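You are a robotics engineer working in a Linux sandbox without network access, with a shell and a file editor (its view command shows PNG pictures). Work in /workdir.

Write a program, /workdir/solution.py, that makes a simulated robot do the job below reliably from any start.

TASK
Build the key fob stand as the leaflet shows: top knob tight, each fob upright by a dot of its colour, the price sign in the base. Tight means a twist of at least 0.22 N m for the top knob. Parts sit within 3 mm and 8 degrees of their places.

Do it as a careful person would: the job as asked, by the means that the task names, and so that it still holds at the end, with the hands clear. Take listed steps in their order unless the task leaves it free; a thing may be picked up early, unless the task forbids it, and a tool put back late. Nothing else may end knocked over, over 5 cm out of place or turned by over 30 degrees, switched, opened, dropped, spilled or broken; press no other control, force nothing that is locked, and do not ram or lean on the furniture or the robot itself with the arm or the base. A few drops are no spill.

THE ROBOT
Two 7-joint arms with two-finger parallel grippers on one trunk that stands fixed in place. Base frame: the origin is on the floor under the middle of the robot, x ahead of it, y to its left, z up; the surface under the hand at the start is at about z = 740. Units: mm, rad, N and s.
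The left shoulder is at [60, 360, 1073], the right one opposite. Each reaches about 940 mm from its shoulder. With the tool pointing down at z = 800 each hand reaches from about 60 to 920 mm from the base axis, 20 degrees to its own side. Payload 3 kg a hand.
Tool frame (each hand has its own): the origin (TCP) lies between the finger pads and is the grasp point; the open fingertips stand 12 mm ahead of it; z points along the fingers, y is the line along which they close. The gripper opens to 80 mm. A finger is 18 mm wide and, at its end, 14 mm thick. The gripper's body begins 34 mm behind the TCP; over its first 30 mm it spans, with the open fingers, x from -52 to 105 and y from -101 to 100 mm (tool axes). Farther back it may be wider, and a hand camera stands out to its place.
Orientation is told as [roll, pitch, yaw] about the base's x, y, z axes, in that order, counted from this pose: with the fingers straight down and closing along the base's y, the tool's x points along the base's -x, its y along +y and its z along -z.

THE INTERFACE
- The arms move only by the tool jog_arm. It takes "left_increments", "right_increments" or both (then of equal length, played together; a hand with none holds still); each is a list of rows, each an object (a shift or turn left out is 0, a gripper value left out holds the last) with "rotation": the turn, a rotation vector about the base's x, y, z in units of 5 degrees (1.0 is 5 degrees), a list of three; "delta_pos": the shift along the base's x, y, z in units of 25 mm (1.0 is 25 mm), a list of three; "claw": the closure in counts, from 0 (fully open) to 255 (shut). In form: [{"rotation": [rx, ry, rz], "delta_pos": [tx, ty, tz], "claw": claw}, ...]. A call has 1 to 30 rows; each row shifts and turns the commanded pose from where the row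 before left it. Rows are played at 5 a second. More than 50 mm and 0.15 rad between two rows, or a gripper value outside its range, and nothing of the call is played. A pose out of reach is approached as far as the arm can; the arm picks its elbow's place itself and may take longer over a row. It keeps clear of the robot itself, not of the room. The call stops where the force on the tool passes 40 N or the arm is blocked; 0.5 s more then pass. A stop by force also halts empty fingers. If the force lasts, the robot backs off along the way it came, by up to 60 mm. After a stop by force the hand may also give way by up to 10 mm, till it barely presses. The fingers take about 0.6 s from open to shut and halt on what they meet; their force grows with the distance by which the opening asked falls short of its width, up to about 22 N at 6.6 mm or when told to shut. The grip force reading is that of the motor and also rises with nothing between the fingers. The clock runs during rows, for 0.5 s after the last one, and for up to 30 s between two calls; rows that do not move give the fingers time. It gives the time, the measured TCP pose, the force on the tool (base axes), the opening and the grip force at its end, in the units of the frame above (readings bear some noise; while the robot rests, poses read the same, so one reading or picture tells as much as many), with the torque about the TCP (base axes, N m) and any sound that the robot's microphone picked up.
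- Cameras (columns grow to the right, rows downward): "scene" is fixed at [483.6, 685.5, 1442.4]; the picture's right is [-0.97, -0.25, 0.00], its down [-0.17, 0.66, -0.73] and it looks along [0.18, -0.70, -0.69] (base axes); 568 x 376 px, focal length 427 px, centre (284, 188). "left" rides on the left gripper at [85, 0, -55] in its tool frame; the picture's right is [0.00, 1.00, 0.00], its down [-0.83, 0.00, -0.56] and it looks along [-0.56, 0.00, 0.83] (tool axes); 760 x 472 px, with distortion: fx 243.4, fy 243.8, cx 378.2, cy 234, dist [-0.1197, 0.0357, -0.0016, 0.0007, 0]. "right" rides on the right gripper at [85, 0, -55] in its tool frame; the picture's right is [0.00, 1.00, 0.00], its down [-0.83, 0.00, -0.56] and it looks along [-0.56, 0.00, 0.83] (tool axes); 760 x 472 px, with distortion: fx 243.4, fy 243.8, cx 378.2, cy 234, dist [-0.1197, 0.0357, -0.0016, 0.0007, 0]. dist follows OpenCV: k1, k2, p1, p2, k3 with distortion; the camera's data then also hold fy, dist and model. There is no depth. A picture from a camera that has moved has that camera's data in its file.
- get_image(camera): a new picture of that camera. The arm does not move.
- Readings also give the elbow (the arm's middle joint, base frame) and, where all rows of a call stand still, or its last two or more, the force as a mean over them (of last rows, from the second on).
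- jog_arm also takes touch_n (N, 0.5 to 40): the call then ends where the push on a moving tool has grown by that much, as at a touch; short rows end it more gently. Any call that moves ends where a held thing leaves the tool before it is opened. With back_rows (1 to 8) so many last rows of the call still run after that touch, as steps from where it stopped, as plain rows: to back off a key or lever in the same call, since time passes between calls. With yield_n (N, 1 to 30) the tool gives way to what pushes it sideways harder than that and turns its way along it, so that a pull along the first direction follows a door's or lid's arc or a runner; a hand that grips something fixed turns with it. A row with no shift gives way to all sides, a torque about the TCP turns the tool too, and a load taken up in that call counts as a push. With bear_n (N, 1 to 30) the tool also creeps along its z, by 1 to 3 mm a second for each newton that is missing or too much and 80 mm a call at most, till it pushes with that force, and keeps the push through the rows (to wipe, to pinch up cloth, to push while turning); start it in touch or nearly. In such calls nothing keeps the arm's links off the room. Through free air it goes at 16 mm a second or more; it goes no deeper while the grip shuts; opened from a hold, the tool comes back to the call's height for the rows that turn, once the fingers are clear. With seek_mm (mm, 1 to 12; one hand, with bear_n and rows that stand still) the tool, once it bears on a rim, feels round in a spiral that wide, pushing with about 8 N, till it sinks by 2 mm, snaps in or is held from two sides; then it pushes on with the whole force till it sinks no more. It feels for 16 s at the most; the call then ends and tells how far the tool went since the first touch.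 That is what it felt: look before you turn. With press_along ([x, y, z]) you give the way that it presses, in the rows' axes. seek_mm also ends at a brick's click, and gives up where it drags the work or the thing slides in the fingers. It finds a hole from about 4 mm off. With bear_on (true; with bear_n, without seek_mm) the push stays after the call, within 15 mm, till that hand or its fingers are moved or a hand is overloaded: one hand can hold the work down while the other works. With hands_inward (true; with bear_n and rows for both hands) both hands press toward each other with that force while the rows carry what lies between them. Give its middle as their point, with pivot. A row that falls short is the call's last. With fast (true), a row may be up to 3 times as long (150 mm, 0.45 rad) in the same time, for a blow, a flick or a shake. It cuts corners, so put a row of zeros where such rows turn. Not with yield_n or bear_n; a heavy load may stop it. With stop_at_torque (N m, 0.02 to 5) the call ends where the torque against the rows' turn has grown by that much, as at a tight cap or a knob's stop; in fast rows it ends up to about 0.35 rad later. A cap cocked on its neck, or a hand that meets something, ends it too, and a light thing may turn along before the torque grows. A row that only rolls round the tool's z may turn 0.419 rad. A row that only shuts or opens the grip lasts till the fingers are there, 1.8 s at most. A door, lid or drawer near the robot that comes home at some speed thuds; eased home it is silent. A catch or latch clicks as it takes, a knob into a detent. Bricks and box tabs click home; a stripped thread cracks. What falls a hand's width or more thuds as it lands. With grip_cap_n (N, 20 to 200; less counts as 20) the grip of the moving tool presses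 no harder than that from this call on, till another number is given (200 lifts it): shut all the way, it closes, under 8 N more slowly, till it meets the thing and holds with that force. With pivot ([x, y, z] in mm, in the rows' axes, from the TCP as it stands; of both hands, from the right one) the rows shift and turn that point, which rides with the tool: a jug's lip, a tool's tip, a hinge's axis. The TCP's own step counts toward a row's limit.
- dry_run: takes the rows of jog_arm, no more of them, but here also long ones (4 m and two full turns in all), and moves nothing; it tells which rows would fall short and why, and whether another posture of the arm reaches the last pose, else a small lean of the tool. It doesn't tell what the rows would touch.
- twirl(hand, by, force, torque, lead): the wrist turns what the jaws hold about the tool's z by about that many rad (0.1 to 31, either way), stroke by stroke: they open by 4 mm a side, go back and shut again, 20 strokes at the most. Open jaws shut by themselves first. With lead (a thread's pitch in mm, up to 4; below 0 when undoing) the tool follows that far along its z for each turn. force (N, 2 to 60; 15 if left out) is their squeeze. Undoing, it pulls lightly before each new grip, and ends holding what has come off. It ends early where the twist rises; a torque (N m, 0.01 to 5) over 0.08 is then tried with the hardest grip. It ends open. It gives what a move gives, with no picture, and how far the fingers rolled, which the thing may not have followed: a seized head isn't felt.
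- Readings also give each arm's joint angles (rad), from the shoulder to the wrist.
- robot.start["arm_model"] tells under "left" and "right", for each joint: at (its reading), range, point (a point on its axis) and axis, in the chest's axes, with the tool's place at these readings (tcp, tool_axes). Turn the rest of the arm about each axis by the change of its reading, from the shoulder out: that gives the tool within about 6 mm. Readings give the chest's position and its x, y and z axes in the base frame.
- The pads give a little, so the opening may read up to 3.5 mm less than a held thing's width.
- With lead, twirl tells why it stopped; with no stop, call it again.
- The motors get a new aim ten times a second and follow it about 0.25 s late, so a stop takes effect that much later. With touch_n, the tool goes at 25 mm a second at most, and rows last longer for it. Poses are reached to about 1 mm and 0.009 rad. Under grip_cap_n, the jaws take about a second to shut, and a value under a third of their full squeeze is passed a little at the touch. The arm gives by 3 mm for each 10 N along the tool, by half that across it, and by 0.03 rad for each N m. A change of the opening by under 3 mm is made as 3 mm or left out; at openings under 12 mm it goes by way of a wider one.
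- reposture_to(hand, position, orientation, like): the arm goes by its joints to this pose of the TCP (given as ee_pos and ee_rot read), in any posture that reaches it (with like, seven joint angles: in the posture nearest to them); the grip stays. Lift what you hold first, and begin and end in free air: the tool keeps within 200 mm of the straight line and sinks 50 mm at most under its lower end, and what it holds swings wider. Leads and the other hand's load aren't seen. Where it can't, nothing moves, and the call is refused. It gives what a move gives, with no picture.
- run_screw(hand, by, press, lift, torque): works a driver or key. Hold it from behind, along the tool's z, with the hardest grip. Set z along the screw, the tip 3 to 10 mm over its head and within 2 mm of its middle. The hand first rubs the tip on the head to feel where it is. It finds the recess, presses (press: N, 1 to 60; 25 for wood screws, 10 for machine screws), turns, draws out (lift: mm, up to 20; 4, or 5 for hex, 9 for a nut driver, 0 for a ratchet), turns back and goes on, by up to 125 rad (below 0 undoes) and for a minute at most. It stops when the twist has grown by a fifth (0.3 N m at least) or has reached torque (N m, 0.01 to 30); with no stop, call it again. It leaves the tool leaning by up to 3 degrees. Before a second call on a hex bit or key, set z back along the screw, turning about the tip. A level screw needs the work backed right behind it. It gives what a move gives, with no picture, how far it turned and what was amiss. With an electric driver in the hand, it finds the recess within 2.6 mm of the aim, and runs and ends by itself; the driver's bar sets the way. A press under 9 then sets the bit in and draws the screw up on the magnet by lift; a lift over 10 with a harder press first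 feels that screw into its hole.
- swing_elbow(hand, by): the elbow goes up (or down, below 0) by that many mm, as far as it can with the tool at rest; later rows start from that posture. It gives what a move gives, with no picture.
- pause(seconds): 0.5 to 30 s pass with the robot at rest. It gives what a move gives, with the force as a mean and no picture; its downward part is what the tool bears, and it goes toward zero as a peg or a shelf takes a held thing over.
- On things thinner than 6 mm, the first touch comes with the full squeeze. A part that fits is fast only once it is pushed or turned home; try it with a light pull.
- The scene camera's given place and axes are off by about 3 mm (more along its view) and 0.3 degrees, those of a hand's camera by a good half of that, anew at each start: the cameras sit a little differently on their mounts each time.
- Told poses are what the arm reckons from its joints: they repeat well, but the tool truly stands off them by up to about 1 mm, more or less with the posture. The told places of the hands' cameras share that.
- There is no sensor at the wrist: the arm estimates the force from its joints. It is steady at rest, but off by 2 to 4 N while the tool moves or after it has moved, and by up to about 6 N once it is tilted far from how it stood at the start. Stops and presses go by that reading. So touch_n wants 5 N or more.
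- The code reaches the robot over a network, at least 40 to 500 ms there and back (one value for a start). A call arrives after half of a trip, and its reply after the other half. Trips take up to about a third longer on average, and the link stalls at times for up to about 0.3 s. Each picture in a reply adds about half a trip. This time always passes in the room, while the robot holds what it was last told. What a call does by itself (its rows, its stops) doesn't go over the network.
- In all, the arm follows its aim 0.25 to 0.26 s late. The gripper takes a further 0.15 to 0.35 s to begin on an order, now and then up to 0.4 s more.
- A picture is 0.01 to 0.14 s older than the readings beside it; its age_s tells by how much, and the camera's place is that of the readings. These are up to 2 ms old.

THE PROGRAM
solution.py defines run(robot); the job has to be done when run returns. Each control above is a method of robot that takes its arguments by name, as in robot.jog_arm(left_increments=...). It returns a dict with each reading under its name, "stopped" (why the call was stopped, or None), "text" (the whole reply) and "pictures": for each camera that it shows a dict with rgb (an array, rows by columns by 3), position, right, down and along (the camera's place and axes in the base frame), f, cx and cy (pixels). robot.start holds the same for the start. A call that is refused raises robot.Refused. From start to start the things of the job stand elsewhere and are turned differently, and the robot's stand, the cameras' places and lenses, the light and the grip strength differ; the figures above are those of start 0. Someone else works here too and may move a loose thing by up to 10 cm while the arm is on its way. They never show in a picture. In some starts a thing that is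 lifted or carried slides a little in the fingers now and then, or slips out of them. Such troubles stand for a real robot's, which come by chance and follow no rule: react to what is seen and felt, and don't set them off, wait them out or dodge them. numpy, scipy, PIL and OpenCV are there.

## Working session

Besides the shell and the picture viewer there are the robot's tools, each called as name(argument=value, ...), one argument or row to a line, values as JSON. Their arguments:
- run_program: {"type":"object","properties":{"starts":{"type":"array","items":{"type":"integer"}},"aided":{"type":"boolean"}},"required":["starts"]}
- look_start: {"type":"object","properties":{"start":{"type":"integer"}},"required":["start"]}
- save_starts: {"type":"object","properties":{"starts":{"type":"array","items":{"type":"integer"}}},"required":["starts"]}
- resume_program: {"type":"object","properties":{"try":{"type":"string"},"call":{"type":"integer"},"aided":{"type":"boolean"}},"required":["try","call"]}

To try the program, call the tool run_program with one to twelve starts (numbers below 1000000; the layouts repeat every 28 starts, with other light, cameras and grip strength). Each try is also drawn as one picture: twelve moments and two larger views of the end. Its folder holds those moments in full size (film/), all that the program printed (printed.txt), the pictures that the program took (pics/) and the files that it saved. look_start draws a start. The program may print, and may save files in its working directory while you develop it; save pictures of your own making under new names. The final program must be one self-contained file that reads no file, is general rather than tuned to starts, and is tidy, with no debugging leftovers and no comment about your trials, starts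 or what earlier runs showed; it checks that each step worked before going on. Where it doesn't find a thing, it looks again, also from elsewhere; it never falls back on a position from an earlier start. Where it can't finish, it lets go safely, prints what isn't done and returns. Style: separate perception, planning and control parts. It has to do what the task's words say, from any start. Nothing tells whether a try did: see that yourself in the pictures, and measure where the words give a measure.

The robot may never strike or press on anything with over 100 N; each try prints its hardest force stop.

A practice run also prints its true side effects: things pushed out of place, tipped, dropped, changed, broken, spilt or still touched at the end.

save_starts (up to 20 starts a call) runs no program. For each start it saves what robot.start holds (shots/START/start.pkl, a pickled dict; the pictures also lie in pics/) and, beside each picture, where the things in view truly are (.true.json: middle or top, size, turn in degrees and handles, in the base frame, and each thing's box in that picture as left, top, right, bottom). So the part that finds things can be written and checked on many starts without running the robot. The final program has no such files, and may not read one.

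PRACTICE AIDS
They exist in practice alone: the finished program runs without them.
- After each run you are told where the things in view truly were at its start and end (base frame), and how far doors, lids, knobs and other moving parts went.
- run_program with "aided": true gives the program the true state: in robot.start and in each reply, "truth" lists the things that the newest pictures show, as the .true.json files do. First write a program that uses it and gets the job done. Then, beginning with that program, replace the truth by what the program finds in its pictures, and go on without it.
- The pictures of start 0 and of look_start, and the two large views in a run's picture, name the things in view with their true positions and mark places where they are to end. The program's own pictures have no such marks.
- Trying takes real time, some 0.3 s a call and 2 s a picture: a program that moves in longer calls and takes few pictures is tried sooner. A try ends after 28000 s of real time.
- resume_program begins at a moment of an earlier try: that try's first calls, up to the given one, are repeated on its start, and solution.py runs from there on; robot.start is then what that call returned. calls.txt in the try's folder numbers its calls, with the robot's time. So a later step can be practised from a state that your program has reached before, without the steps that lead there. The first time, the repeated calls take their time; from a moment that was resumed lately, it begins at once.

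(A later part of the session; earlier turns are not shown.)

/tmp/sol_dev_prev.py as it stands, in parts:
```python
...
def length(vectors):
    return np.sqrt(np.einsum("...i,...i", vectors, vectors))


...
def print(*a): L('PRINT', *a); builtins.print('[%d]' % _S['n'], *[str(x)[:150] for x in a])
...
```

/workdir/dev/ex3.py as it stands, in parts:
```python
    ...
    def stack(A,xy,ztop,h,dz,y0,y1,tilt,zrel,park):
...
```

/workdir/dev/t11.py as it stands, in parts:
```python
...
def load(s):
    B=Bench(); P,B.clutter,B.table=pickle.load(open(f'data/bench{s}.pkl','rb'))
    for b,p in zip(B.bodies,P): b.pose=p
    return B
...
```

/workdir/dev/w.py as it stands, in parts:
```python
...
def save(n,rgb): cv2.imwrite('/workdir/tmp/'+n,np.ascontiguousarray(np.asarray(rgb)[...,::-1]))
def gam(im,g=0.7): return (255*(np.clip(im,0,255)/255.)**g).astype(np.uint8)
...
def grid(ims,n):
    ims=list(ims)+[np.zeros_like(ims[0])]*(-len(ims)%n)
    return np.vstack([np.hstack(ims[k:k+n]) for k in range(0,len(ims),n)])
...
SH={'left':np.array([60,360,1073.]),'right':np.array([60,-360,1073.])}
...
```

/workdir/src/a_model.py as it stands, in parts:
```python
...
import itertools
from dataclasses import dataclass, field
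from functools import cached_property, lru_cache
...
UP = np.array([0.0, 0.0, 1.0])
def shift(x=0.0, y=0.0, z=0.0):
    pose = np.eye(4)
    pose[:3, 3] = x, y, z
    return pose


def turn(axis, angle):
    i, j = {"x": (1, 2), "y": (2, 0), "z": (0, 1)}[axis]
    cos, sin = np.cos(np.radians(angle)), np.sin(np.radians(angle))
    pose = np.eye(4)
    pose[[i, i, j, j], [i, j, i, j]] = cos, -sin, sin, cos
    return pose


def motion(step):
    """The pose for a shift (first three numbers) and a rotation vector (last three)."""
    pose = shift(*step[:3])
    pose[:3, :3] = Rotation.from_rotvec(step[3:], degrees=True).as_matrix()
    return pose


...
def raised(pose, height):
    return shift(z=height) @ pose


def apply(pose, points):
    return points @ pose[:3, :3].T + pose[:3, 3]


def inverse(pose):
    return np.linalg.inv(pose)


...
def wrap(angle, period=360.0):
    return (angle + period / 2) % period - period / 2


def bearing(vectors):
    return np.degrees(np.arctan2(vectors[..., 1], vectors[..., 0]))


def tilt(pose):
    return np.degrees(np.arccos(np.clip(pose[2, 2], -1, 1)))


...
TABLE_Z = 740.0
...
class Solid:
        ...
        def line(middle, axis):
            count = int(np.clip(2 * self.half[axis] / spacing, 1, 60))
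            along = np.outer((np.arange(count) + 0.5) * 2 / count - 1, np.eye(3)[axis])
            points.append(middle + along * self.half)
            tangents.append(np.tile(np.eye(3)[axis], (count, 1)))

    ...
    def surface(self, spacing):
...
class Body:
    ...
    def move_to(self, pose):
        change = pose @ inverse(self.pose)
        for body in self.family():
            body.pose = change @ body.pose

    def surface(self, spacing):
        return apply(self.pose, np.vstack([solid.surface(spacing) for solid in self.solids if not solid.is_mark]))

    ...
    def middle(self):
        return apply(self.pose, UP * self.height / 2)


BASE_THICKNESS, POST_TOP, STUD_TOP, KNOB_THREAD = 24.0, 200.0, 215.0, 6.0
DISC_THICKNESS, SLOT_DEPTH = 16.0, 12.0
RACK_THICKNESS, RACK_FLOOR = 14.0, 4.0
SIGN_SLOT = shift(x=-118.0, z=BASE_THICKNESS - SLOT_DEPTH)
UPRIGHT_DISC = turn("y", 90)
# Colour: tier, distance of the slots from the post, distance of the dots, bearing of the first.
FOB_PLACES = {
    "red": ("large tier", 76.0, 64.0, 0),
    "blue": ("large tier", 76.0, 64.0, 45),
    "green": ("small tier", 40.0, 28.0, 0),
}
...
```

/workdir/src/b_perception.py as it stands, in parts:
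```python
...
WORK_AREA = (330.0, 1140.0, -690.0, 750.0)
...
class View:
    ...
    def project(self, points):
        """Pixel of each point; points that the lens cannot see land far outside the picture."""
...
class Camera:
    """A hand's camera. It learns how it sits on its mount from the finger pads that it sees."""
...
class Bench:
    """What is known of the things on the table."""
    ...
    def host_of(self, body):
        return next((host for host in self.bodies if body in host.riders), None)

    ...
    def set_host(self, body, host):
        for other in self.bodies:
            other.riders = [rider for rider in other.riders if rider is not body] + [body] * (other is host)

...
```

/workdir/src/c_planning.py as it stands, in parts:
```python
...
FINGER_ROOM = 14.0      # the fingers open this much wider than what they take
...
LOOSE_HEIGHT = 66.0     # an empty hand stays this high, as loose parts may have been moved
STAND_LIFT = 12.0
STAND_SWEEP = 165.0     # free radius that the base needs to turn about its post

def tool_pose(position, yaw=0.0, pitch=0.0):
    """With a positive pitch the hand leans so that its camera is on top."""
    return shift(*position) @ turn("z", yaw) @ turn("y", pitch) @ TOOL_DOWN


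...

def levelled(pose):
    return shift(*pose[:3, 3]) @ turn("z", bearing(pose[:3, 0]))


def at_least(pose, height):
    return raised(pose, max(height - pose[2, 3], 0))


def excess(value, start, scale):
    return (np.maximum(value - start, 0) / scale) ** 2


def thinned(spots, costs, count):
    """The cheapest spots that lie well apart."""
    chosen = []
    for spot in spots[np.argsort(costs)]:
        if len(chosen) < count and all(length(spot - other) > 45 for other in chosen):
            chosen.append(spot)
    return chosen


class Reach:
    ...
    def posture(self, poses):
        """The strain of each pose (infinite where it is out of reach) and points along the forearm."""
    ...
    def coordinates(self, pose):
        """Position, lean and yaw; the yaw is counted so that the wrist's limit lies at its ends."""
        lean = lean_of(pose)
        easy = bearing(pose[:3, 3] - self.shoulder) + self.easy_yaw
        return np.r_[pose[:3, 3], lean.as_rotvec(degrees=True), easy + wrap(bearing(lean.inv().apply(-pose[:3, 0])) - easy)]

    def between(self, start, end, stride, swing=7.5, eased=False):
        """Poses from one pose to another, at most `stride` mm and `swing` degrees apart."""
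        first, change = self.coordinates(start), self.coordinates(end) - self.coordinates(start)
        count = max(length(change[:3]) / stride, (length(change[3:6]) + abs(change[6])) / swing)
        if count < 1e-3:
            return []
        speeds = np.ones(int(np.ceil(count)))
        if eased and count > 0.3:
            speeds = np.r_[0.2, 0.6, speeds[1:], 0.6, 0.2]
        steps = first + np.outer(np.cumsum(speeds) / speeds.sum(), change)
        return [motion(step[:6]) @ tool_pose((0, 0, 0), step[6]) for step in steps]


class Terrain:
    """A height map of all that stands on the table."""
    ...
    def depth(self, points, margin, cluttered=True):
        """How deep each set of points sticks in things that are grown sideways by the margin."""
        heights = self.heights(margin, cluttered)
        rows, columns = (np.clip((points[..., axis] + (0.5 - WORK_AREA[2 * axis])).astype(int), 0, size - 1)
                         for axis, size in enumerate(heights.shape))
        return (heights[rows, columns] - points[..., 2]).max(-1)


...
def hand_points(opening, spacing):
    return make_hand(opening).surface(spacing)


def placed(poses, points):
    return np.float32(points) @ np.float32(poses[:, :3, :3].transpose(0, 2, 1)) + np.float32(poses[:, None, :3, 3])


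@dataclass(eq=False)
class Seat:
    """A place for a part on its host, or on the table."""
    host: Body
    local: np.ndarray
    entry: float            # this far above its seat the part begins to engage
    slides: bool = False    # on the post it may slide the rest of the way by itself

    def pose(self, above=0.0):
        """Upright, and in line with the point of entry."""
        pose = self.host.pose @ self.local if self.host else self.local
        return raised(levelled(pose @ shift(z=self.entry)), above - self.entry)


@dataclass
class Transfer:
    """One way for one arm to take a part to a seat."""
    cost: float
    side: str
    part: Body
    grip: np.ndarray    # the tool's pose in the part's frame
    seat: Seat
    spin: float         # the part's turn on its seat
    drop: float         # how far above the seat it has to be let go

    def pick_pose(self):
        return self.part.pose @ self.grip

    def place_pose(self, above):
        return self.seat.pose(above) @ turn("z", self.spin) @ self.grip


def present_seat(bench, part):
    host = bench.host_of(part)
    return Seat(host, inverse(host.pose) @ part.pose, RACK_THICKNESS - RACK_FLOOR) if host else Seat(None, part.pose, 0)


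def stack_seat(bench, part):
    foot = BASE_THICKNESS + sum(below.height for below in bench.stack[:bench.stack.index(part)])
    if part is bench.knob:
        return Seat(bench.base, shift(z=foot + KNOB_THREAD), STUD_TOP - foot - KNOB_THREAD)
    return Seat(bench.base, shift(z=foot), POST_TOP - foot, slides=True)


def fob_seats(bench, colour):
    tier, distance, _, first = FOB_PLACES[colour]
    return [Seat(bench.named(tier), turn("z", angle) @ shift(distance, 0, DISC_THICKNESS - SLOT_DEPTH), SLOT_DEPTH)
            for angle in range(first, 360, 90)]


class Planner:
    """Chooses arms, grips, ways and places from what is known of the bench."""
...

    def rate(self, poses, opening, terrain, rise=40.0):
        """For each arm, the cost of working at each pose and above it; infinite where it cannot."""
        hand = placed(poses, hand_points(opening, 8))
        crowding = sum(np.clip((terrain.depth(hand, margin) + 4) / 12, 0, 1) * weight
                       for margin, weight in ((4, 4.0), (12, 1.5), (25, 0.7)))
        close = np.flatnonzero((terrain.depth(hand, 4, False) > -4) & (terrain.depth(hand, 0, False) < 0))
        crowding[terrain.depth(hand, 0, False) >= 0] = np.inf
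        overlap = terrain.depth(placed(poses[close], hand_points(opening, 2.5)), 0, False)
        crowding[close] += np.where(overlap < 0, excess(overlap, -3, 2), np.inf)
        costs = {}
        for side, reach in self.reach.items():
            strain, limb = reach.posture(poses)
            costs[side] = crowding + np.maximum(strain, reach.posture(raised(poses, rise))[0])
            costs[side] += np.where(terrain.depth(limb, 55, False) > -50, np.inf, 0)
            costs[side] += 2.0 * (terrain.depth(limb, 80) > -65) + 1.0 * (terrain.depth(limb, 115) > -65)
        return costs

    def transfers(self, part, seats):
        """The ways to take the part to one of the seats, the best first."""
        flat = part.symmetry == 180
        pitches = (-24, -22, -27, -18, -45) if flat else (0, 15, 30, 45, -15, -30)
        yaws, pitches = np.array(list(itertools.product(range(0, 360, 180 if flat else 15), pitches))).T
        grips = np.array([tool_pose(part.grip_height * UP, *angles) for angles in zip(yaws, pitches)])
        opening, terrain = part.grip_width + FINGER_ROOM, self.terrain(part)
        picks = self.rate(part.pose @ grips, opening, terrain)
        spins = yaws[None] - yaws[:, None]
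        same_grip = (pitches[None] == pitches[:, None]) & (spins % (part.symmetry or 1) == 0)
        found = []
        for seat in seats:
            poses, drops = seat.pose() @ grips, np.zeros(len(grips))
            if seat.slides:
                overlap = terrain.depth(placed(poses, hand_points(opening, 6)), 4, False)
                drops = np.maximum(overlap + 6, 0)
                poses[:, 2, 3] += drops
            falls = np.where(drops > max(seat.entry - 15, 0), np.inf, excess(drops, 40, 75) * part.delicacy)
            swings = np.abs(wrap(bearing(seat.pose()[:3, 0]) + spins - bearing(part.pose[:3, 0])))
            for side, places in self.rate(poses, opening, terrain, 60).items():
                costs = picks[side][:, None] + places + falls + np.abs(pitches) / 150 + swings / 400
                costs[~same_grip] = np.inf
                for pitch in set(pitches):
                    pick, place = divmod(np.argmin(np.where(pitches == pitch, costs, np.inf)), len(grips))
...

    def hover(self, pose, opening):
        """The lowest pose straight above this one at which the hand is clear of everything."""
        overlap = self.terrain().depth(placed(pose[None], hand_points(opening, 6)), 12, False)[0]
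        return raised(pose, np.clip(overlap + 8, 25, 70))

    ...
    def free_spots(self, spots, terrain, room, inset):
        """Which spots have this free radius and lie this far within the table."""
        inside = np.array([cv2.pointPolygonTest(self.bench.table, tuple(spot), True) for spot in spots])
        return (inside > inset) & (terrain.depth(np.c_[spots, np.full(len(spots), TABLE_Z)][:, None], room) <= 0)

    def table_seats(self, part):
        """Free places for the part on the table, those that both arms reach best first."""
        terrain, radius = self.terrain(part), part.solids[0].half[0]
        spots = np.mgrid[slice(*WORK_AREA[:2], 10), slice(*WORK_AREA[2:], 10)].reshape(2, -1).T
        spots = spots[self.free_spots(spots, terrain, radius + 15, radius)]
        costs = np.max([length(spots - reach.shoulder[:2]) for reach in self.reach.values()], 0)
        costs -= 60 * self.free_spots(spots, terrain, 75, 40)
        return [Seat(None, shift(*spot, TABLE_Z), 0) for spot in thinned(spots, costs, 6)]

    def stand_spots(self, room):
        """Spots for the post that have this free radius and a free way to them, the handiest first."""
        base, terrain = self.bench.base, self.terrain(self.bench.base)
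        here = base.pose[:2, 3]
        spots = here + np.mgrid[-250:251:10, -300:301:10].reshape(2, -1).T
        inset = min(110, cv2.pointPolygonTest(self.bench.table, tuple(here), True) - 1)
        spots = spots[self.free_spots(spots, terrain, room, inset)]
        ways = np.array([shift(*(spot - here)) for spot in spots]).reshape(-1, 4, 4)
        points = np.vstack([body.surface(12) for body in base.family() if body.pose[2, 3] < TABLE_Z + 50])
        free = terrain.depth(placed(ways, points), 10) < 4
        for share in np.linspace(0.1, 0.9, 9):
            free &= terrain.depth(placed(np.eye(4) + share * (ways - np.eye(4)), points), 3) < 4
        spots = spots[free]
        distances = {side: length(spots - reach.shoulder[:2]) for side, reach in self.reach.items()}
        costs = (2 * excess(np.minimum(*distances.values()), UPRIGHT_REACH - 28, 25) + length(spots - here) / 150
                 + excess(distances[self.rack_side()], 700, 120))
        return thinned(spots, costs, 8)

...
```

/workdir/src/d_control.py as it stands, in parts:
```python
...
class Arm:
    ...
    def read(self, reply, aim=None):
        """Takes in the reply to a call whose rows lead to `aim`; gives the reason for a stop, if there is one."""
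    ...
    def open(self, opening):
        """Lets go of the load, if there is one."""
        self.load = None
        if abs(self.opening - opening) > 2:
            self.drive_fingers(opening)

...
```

```bash
cd /workdir && dev/lg start43 200 216 a | grep " pic "; dev/lg start47 148 181 a | grep " pic "; ls runs/017_start43/pics | sed -n '60,72p' | tr '\n' ' '; cat >> dev/w.py <<'EOF'
class Run:
    def __init__(s,name):
        s.dir=sorted(glob.glob(f'/workdir/runs/*{name}'))[-1]; s.d=pickle.load(open(s.dir+'/states.pkl','rb'))
        s.files=[f for f in sorted(glob.glob(s.dir+'/pics/*.png')) if not f.split('/')[-1].startswith('000')]
        s.files=s.files[len(s.files)-len(s.d['states']):]
    def view(s,k):
        st=s.d['states'][k-1]; pic=dict(st['cam'],rgb=cv2.imread(s.files[k-1])[...,::-1]); c=Camera.__new__(Camera)
        c.to_tool,c.mount_error,c.table_tone=s.d['end']['cams'][st['side']]; return c.view(pic,st['arms'][st['side']][1])
    def bench(s,k=None):
        st=s.d['states'][k-1] if k else s.d['end']; b=Bench(); b.clutter,b.table=s.d['clutter'],s.d['table']
        for x,p,h in zip(b.bodies,st['poses'],st['hosts']): x.pose=p; b.set_host(x,None if h is None else b.bodies[h])
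        return b
def crop(v,P,size=300,mm=130):
    c=v.project(np.array(P,float)); z=size/(mm*v.focal[0]/length(np.array(P)-v.origin)); A=np.array([[z,0,size/2-z*c[0]],[0,z,size/2-z*c[1]]])
    return gam(cv2.warpAffine(v.rgb,A,(size,size),flags=cv2.INTER_CUBIC),0.6)
EOF
python3 - <<'EOF'
exec(open('/workdir/dev/w.py').read())
r=Run('017_start43'); q=Run('017_start47')
ks=[s['pic'] for s in r.d['states'] if 202<s['n']<216]; kq=[s['pic'] for s in q.d['states'] if 148<s['n']<181]; print(ks,kq)
save('a.png',grid([crop(r.view(k),[570,-109,757]) for k in ks+[ks[-1]+1]]+[crop(q.view(k),[648,103,756]) for k in kq[:4]],4))
EOF
```

```text
207 pic 36 right
210 pic 37 right
213 pic 38 right
151 pic 31 left
154 pic 32 left
160 pic 33 left
160 fit refine orange sleeve pic 33 [638.9 106.8 740. 0 0 -0.] d [-1.7 -0.15 0.01 -0.01 -0.01 -0.04] sup 0.07 pres 0.67
163 pic 34 left
166 pic 35 left
170 pic 36 left
174 pic 37 right
177 pic 38 right
180 pic 39 right
146_left.png 153_left.json 153_left.png 160_left.json 160_left.png 165_left.json 165_left.png 173_left.json 173_left.png 207_left.json 207_left.png 209_left.json 209_left.png [36, 37, 38] [31, 32, 33, 34, 35, 36, 37, 38, 39]
```

View /workdir/tmp/a.png

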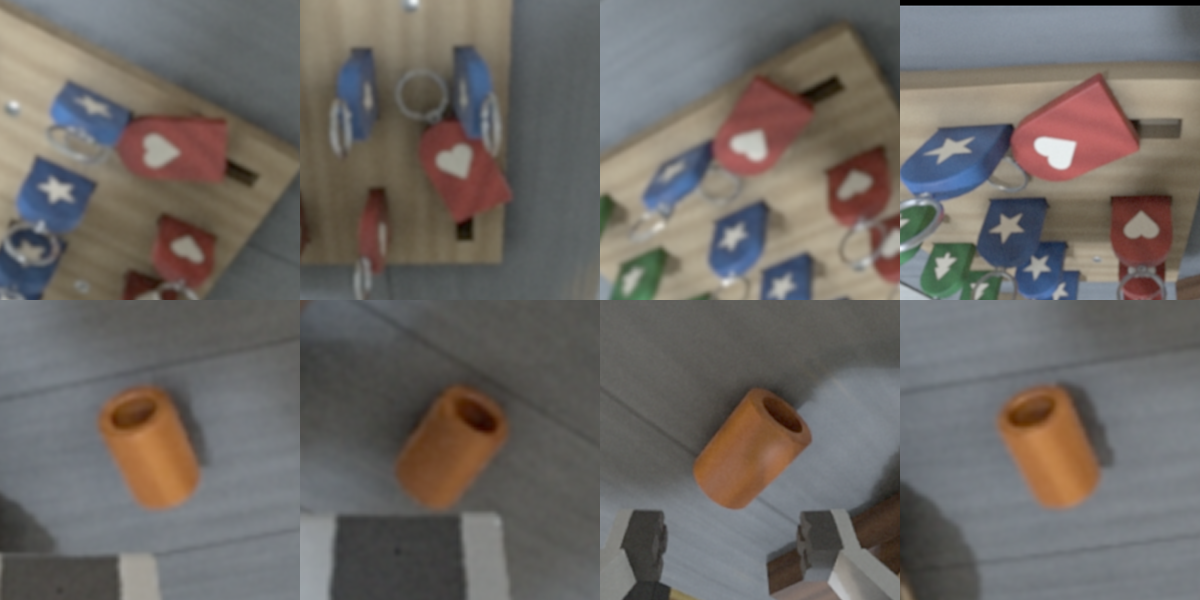

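```bash
cd /workdir
python3 - <<'EOF'
p='/workdir/src/c_planning.py'; s=open(p).read()

old=s[s.index('@dataclass(eq=False)\nclass Seat:'):s.index('def stack_seat(')]
new='''@dataclass(eq=False)
class Seat:
    """A place for a part on its host, or on the table."""
    host: Body
    local: np.ndarray
    entry: float = 0.0      # this far above its seat the part begins to engage
    slides: bool = False    # on the post it may slide the rest of the way by itself
    cost: float = 0.0

    def pose(self, above=0.0):
        """On a host it is upright, and in line with the point of entry."""
        if not self.host:
            return raised(self.local, above)
        return raised(levelled(self.host.pose @ self.local @ shift(z=self.entry)), above - self.entry)


@dataclass(eq=False)
class Hold:
    """A way for the fingers to hold a part."""
    pose: np.ndarray        # of the tool, in the part's frame
    width: float
    cost: float = 0.0
    final: bool = True      # it serves for setting the part in its seat
    shallow: bool = False   # the fingertips go down to what the part lies on
    room: float = FINGER_ROOM

    @property
    def opening(self):
        return min(self.width + self.room, 80)


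@dataclass
class Transfer:
    """One way for one arm to take a part to a seat."""
    cost: float
    side: str
    part: Body
    hold: Hold
    seat: Seat
    twin: np.ndarray        # the part's turn on its seat
    drop: float = 0.0       # how far above the seat it has to be let go

    def pick_pose(self):
        return self.part.pose @ self.hold.pose

    def ready_pose(self):
        """Where the tool holds the part just above its seat."""
        return self.seat.pose(self.seat.entry + STUD_TOP - POST_TOP + 8) @ self.twin @ self.hold.pose


def twins(part):
    """The turns after which a part looks the same."""
    spins = [turn("z", angle) for angle in np.arange(0, 360, part.symmetry or 15)]
    return np.array(spins + [spin @ shift(z=part.height) @ turn("y", 180) for spin in spins] * part.reversible)


def holds_for(part):
    """The holds for a part, leaving out their twins. One that has tipped over needs more of them."""
    width, point = part.grip_width, part.grip_height * UP
    pitches = (-24, -22, -27, -18, -45) if part.flat else (0, 15, 30, 45, -15, -30)
    yaws = (0,) if part.flat else np.arange(0, part.symmetry or 15, 15)
    holds = [Hold(tool_pose(point, yaw, pitch), width, abs(pitch) / 150) for yaw in yaws for pitch in pitches]
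    if not part.tipped or len(yaws) > 1:
        return holds
    half_thickness, side_top = part.solids[0].half[0], part.solids[0].frame[2, 3] + part.solids[0].half[2]

    def standoff(pitch):
        tip = 12 * abs(np.sin(np.radians(pitch))) + 9 * abs(np.cos(np.radians(pitch)))
        return np.sign(pitch) * max(tip + (TIP_CLEARANCE if part.flat else 4) - half_thickness, 0)

    for pitch, room in itertools.product((-40, *range(-135, -29, 15), *range(30, 136, 15)), (FINGER_ROOM, 6)):
        for height in (side_top - (2 if part.flat else 8), side_top / 2):
            final = -45 <= pitch < 0 and height != side_top / 2
            holds.append(Hold(tool_pose((standoff(pitch), 0, height), 0, pitch), width, 1 + 3 * (room < FINGER_ROOM),
                              final, part.flat, room))
    if part.flat:
        holds += [Hold(tool_pose(point, 0, pitch), width, 0.5, pitch == -35) for pitch in (-35, *range(-90, 91, 30))]
        holds += [Hold(tool_pose(side_top * 0.8 * UP, 90, pitch), 2 * half_thickness, 6, False) for pitch in range(0, 360, 30)]
        lengthwise = shift(z=part.height / 2) @ turn("x", 90)
        holds += [Hold(lengthwise @ tool_pose((standoff(pitch), 0, 0), 0, pitch), part.height, 5, False, True)
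                  for pitch in (*range(-135, -44, 15), *range(45, 136, 15))]
    return holds


def resting_attitudes(part):
    """Attitudes in which to set a part down, each with a cost. From a steep one it falls flat by itself."""
    headings = np.arange(0, part.symmetry or 1, 15)
    attitudes = [] if part.flat else [(turn("z", heading), 0.0) for heading in headings]
    if part.flat or part.tipped and not part.symmetry:
        for heading, roll in itertools.product(range(0, 360, 20), (0, 55, -55) if part.flat else (0,)):
            attitude = turn("z", heading) @ turn("y", 90) @ turn("z", roll) @ shift(z=-part.height / 2)
            lowest = apply(attitude @ inverse(part.pose), part.surface(4))[:, 2].min()
            attitudes.append((raised(attitude, -lowest), abs(roll) / 3))
    return attitudes


'''
s=s.replace(old,new)

old=s[s.index('    def rate(self'):s.index('    def hover(self')]
new='''    def rate(self, poses, opening, terrain, rise=40.0):
        """For each arm, the cost of working at each pose and above it; infinite where it cannot."""
        costs = {side: np.full(poses.shape[:-2], np.inf) for side in self.reach}
        usable = (poses[..., 2, 2] < -0.4) & (np.abs(poses[..., 2, 1]) < 0.4)
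        if not usable.any():
            return costs
        poses = poses[usable]
        hand = placed(poses, hand_points(opening, 8))
        crowding = sum(np.clip((terrain.depth(hand, margin) + 4) / 12, 0, 1) * weight
                       for margin, weight in ((4, 4.0), (12, 1.5), (25, 0.7)))
        crowding[terrain.depth(hand, 0, False) >= 0] = np.inf
        close = np.isfinite(crowding) & (terrain.depth(hand, 4, False) > np.maximum(TABLE_Z + 0.1 - hand[..., 2].min(1), -4))
        overlap = terrain.depth(placed(poses[close], hand_points(opening, 2.5)), 0, False)
        crowding[close] += np.where(overlap < 0, excess(overlap, -3, 2), np.inf)
        for side, reach in self.reach.items():
            strain, limb = reach.posture(poses)
            costs[side][usable] = (crowding + np.maximum(strain, reach.posture(raised(poses, rise))[0])
                                   + np.where(terrain.depth(limb, 55, False) > -50, np.inf, 0)
                                   + 2.0 * (terrain.depth(limb, 80) > -65) + 1.0 * (terrain.depth(limb, 115) > -65))
        return costs

    def rate_seats(self, part, hold, seats, terrain):
        """For each arm, seat and twin, the cost of letting go there; and how far the part then has to slide."""
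        poses = np.array([seat.pose() for seat in seats])[:, None] @ twins(part) @ hold.pose
        drops = np.zeros(poses.shape[:2])
        for index, seat in enumerate(seats):
            if seat.slides:
                drops[index] = np.maximum(terrain.depth(placed(poses[index], hand_points(hold.opening, 6)), 4, False) + 6, 0)
        poses[..., 2, 3] += drops
        engaged = drops <= np.array([[max(seat.entry - 15, 0)] for seat in seats])
        falls = np.where(engaged, excess(drops, 40, 75) * part.delicacy, np.inf)
        return {side: costs + falls for side, costs in self.rate(poses, hold.opening, terrain, 60).items()}, drops

    def transfers(self, part, seats):
        """The ways to take the part to one of the seats, the best first."""
        terrain, turns, found = self.terrain(part), twins(part), []
        for hold in holds_for(part):
            grips = turns @ hold.pose
            picks = self.rate(part.pose @ grips, hold.opening, terrain) if hold.final or not seats[0].host else {}
            if not np.isfinite(list(picks.values())).any():
                continue
            places, drops = self.rate_seats(part, hold, seats, terrain)
            for side, (index, seat) in itertools.product(picks, enumerate(seats)):
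                swings = bearing((seat.pose() @ grips)[:, :3, 1]) - bearing((part.pose @ grips)[:, None, :3, 1])
                costs = picks[side][:, None] + places[side][index] + hold.cost + seat.cost + np.abs(wrap(swings)) / 400
                pick, place = divmod(np.argmin(costs), len(turns))
                if np.isfinite(costs[pick, place]):
                    found.append(Transfer(costs[pick, place], side, part, replace(hold, pose=grips[pick]), seat,
                                          turns[place] @ inverse(turns[pick]), drops[index, place]))
        return sorted(found, key=lambda transfer: transfer.cost)

    def prospects(self, part, poses, seats):
        """The cost of taking the part from each pose to a seat; one out of reach can be brought into reach."""
        terrain, least = self.terrain(part), np.full(len(poses), np.inf)
        for hold in (hold for hold in holds_for(part) if hold.final):
            places, _ = self.rate_seats(part, hold, seats, terrain)
            for side, picks in self.rate(np.array(poses)[:, None] @ twins(part) @ hold.pose, hold.opening, terrain).items():
                least = np.minimum(least, picks.min(1) + hold.cost + min(places[side].min(), STAND_MOVE_COST))
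        return least

    def can_take(self, part):
        terrain = self.terrain(part)
        return any(np.isfinite(list(self.rate(part.pose @ twins(part) @ hold.pose, hold.opening, terrain).values())).any()
                   for hold in holds_for(part))

    def relays(self, part, seats):
        """Ways to set the part down on the table so that it is easier to take on from there, the best first."""
        if part.flat and not part.tipped:
            return []
        stops = self.table_seats(part)
        now, *prospects = self.prospects(part, [part.pose] + [stop.pose() for stop in stops], seats)
        for stop, prospect in zip(stops, prospects):
            stop.cost += 2 * STAND_MOVE_COST if stop.cost > 10 else prospect
        stops = sorted((stop for stop in stops if stop.cost < now - 3), key=lambda stop: stop.cost)
        return stops and (self.transfers(part, stops[:12]) or self.transfers(part, stops[::3]))

    def lift(self, part):
        """How far a part has to rise straight up to come free."""
        host = self.bench.host_of(part)
        if not host or part.tipped:
            return 6.0
        return 6.0 + max(Terrain([host], []).depth(part.pose[None, :3, 3], 0), 0)

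    def route(self, side, start, end, opening):
        """Corners of a way for the empty hand: up, across at the least safe height, and down."""
        reach, terrain = self.reach[side], self.terrain()
        way = np.array([start] + reach.between(start, end, 15, 6))
        swept = placed(way, hand_points(round(opening), 12))
        lift = np.max([terrain.depth(swept, 14) + 12, TABLE_Z + LOOSE_HEIGHT - swept[..., 2].min(1),
                       terrain.depth(reach.posture(way)[1], 80, False) + 65], 0)
        return [at_least(pose, (way[:, 2, 3] + lift).max()) for pose in (start, end)] + [end]

    def carry_route(self, transfer, start):
        """Poses, a row apart, that keep the part low and over bare table, where a fall does least harm."""
        part, end = transfer.part, transfer.ready_pose()
        reach, terrain = self.reach[transfer.side], self.terrain(part)
        attitudes = np.array([start] + reach.between(start, end, np.inf, 8))
        attitudes[:, :3, 3] = 0
        xs, ys, zs = (ticks(start[axis, 3], end[axis, 3], *spacing)
                      for axis, spacing in enumerate([(20, 160, 160), (20, 160, 160), (15, 0, 210)]))
        spots = np.stack(np.meshgrid(xs, ys, zs[0], indexing="ij"), -1).reshape(-1, 3)
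        load = apply(inverse(part.pose @ transfer.hold.pose), part.surface(12))
        hand = hand_points(round(transfer.hold.width), 12)
        costs = []
        for attitude in attitudes:
            poses = np.array([attitude] * len(spots))
            poses[:, :3, 3] = spots
            strain, limb = reach.posture(poses)
            swept = np.float32(spots[:, None]) + np.float32(np.vstack([apply(attitude, hand) - 4 * UP, apply(attitude, load)]))
            tight = np.maximum(terrain.depth(swept, 6, False) + 2, terrain.depth(limb, 55, False) + 50)
            easy = np.maximum(terrain.depth(swept, 25), terrain.depth(limb, 80, False) + 60)
            easy += np.clip(5 + easy / 5, 4, 12)
            costs.append(np.minimum(strain / 30, 300)[:, None]
                         + 300 * (zs - zs[0] < tight[:, None]) + 15 * (zs - zs[0] < easy[:, None]))
        falls = np.maximum(zs - start[2, 3] + apply(start, load)[:, 2].min() - TABLE_Z, 0)
        harm = self.harm(spots, terrain, part.solids[0].half[0]).reshape(len(xs), len(ys))
        risk = np.dstack([0.05 + fall / 600 + (0.5 + fall / 60) * ndimage.gaussian_filter(harm, 1.3 + fall / 80, mode="nearest")
                          for fall in falls])
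        cells = [(index, *(np.abs(axis - value).argmin() for axis, value in zip((xs, ys, zs), pose[:3, 3])))
                 for index, pose in ((0, start), (len(attitudes) - 1, end))]
        way = np.array(cheapest_way(np.reshape(costs, (-1, *risk.shape)) * (1 + falls / 300) + risk, *cells))
        way = np.c_[xs[way[:, 1]], ys[way[:, 2]], zs[way[:, 3]], way[:, 0] / max(len(attitudes) - 1, 1)]
        way = ndimage.convolve1d(np.vstack([way, way[-1]]), (0.25, 0.5, 0.25), 0, mode="nearest")
        first, last = reach.coordinates(start)[3:], reach.coordinates(end)[3:]
        return [reach.pose(np.r_[step[:3], first + step[3] * (last - first)]) for step in way]

    def harm(self, spots, terrain, radius):
        """How bad it is if a thing of that radius falls on each spot."""
        heights = terrain.depth(spots[:, None] * (1, 1, 0), round(radius) + 8) - TABLE_Z
        beyond = -np.array([cv2.pointPolygonTest(self.bench.table, tuple(spot[:2]), True) for spot in spots])
        return 0.25 * (heights > 0) + 1.0 * (heights > BASE_THICKNESS + 3) + np.clip((beyond - 10) / 15, 0, 4)

'''
s=s.replace(old,new)

old=s[s.index('    def table_seats(self'):s.index('    def stand_spots(self')]
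new='''    def table_seats(self, part):
        """Free places for the part on the table; roomy ones that both arms reach are best."""
        terrain, radius = self.terrain(part), round(max(part.solids[0].half[0], part.height / 2))
        spots = np.mgrid[slice(*WORK_AREA[:2], 10), slice(*WORK_AREA[2:], 10)].reshape(2, -1).T
        spots = spots[self.free_spots(spots, terrain, radius + 15, radius)]
        costs = np.max([length(spots - reach.shoulder[:2]) for reach in self.reach.values()], 0)
        for room in (75, 110):
            costs -= 60 * self.free_spots(spots, terrain, room, 40)
        return [Seat(None, shift(*spot, TABLE_Z) @ attitude, cost=cost)
                for spot in thinned(spots, costs, 8) for attitude, cost in resting_attitudes(part)]

'''
s=s.replace(old,new)

s=s.replace('''def thinned(spots''','''def ticks(first, second, spacing, below, above):
    """Evenly spaced values that take in the two given, and go on below and above them."""
    low, high = sorted((first, second))
    return np.r_[low - np.arange(below, 0, -spacing), np.linspace(low, high, int((high - low) / spacing) + 2),
                 high + np.arange(spacing, above + 1, spacing)]


def cheapest_way(costs, start, end):
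    """The cells on the cheapest way through a grid, from each to any of its neighbours."""
    costs = np.pad(np.float32(costs), 1, constant_values=np.inf)
    to_go = np.full_like(costs, np.inf)
    for _ in range(90):
        to_go[end] = 0
        to_go = ndimage.minimum_filter(to_go, 3) + costs
    return to_go


def thinned(spots''')
s=s.replace('''    costs = np.pad(np.float32(costs), 1, constant_values=np.inf)
    to_go = np.full_like(costs, np.inf)
    for _ in range(90):
        to_go[end] = 0
        to_go = ndimage.minimum_filter(to_go, 3) + costs
    return to_go
''','''    costs, to_go, news = np.float32(costs), np.full(costs.shape, np.inf, np.float32), 0.0
    to_go[end] = 0
    while news < to_go[start]:
        better = np.minimum(to_go, ndimage.minimum_filter(to_go, 3) + costs)
        news, to_go = better[better < to_go].min(initial=np.inf), better
    steps = np.array(sorted(itertools.product((-1, 0, 1), repeat=costs.ndim), key=np.count_nonzero))
    way = [start]
    while way[-1] != end:
        around = np.clip(way[-1] + steps, 0, np.array(costs.shape) - 1)
        way.append(tuple(around[np.argmin(to_go[tuple(around.T)])]))
    return way
''')
s=s.replace('''        return [motion(step[:6]) @ tool_pose((0, 0, 0), step[6]) for step in steps]
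''','''        return [self.pose(step) for step in steps]
''')
s=s.replace('''    def between(self, start''','''    @staticmethod
    def pose(coordinates):
        return motion(coordinates[:6]) @ tool_pose((0, 0, 0), coordinates[6])

    def between(self, start''')
s=s.replace('''STAND_LIFT = 12.0
''','''TIP_CLEARANCE = 0.5     # of the fingertips over what a thin part lies on
STAND_MOVE_COST = 30.0
STAND_LIFT = 12.0
''')
s=s.replace('''def levelled(pose):
    return shift(*pose[:3, 3]) @ turn("z", bearing(pose[:3, 0]))


''','')
s=s.replace('''def placed(poses, points):
    return np.float32(points) @ np.float32(poses[:, :3, :3].transpose(0, 2, 1)) + np.float32(poses[:, None, :3, 3])


''','')
open(p,'w').write(s)

p='/workdir/src/a_model.py'; s=open(p).read()
s=s.replace("from dataclasses import dataclass, field","from dataclasses import dataclass, field, replace")
s=s.replace('''def inverse(pose):''','''def placed(poses, points):
    """The points at each of many poses."""
    return np.float32(points) @ np.float32(poses[:, :3, :3].transpose(0, 2, 1)) + np.float32(poses[:, None, :3, 3])


def inverse(pose):''')
s=s.replace('''def tilt(pose):''','''def levelled(pose):
    return shift(*pose[:3, 3]) @ turn("z", bearing(pose[:3, 0]))


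def tilt(pose):''')
s=s.replace('''        return apply(self.pose, UP * self.height / 2)
''','''        return apply(self.pose, UP * self.height / 2)

    @property
    def flat(self):
        return self.solids[0].half[0] < 5

    @property
    def tipped(self):
        return tilt(self.pose) > 6
''')
open(p,'w').write(s)
EOF
cat > dev/t13.py <<'EOF'
exec(open('/workdir/dev/w.py').read())
def draw(b,ways,area=(380,1000,-480,480)):
    H=Terrain(b.bodies,b.clutter).heights(0,True); im=np.dstack([np.uint8(np.clip(60+14*np.sqrt(np.maximum(H-TABLE_Z,0)),0,255))]*3)
    px=lambda P:np.int32((np.asarray(P)[...,:2]-WORK_AREA[::2])[...,::-1])
    cv2.polylines(im,[px(b.table)],True,(0,160,0),1)
    for w in ways:
        P=np.array(w)[:,:3,3]
        for a,c in zip(P,P[1:]):
            k=min((c[2]-P[0,2])/150,1); cv2.line(im,tuple(px(a).tolist()),tuple(px(c).tolist()),(255*k,255*(1-k),255*(1-k)),2)
    return im[int(area[0]-WORK_AREA[0]):int(area[1]-WORK_AREA[0]),int(area[2]-WORK_AREA[2]):int(area[3]-WORK_AREA[2])][::-1,::-1]
if __name__=='__main__':
    r=Run('017_start43'); b=r.bench(9); P=Planner(b,SH); ims=[]; ways=[]
    groups=[([stack_seat(b,p)],[p]) for p in b.stack]+[(fob_seats(b,c),[f for f in b.fobs if c in f.name]) for c in FOB_PLACES]
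    import copy; b0=copy.deepcopy(b)
    for gi,(seats,parts) in enumerate(groups):
        for part in parts:
            t0=time.time(); T=P.transfers(part,seats); t1=time.time()
            if T:
                t=T[0]; w=P.carry_route(t,raised(t.pick_pose(),P.lift(part))); ways.append(w); seat=t.seat
                print(part.name,t.side,'c%.1f'%t.cost,'%.1f %.1fs'%(t1-t0,time.time()-t1),len(w),' '.join('%d'%(x[2,3]-t.pick_pose()[2,3]) for x in w[::2]))
            else: seat=seats[0]; print(part.name,'none')
            seats.remove(seat); part.move_to(seat.pose()); b.set_host(part,seat.host)
        if gi>=5: ims.append(cv2.resize(draw(b0,ways),None,fx=.6,fy=.6,interpolation=cv2.INTER_AREA)); ways=[]; b0=copy.deepcopy(b)
    save('a.png',grid(ims,2))
EOF
python3 dev/t13.py
```

```text
short sleeve right c2.9 0.3 0.2s 20 6 20 49 78 107 136 165 194 223 226
large tier left c3.5 0.4 0.4s 22 9 34 63 92 121 150 179 208 234 237 226
long sleeve left c0.9 0.3 0.2s 20 6 20 49 78 107 136 165 194 223 226
small tier right c4.3 0.2 0.5s 21 9 34 63 92 121 150 179 208 234 234 222
orange sleeve left c1.7 0.2 0.1s 23 6 6 9 34 63 92 121 150 179 208 230 222
knob left c1.1 0.2 0.3s 22 6 6 20 49 78 107 136 165 194 223 237
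red fob left c10.6 0.2 0.5s 21 19 19 16 16 16 16 16 28 53 75 78
red fob left c10.2 0.2 1.1s 37 16 25 38 41 38 25 16 16 16 16 16 16 16 16 16 28 53 75 78
red fob none
red fob none
blue fob left c9.5 0.2 1.1s 28 19 19 16 16 16 16 16 16 16 16 28 53 75 78
blue fob right c8.8 0.2 0.7s 21 19 38 38 25 19 28 28 41 66 78 78
blue fob right c9.3 0.2 1.2s 33 16 16 16 16 16 16 16 16 16 16 16 16 19 41 66 72 78
blue fob none
green fob left c3.8 0.2 0.7s 34 16 16 16 16 16 16 16 16 16 16 16 30 60 89 118 148 162
green fob left c4.0 0.2 0.4s 17 16 16 19 45 74 104 133 159 162
green fob left c8.7 0.2 1.6s 36 16 16 16 16 16 16 16 16 16 16 16 30 60 89 118 148 159 159
green fob none
```

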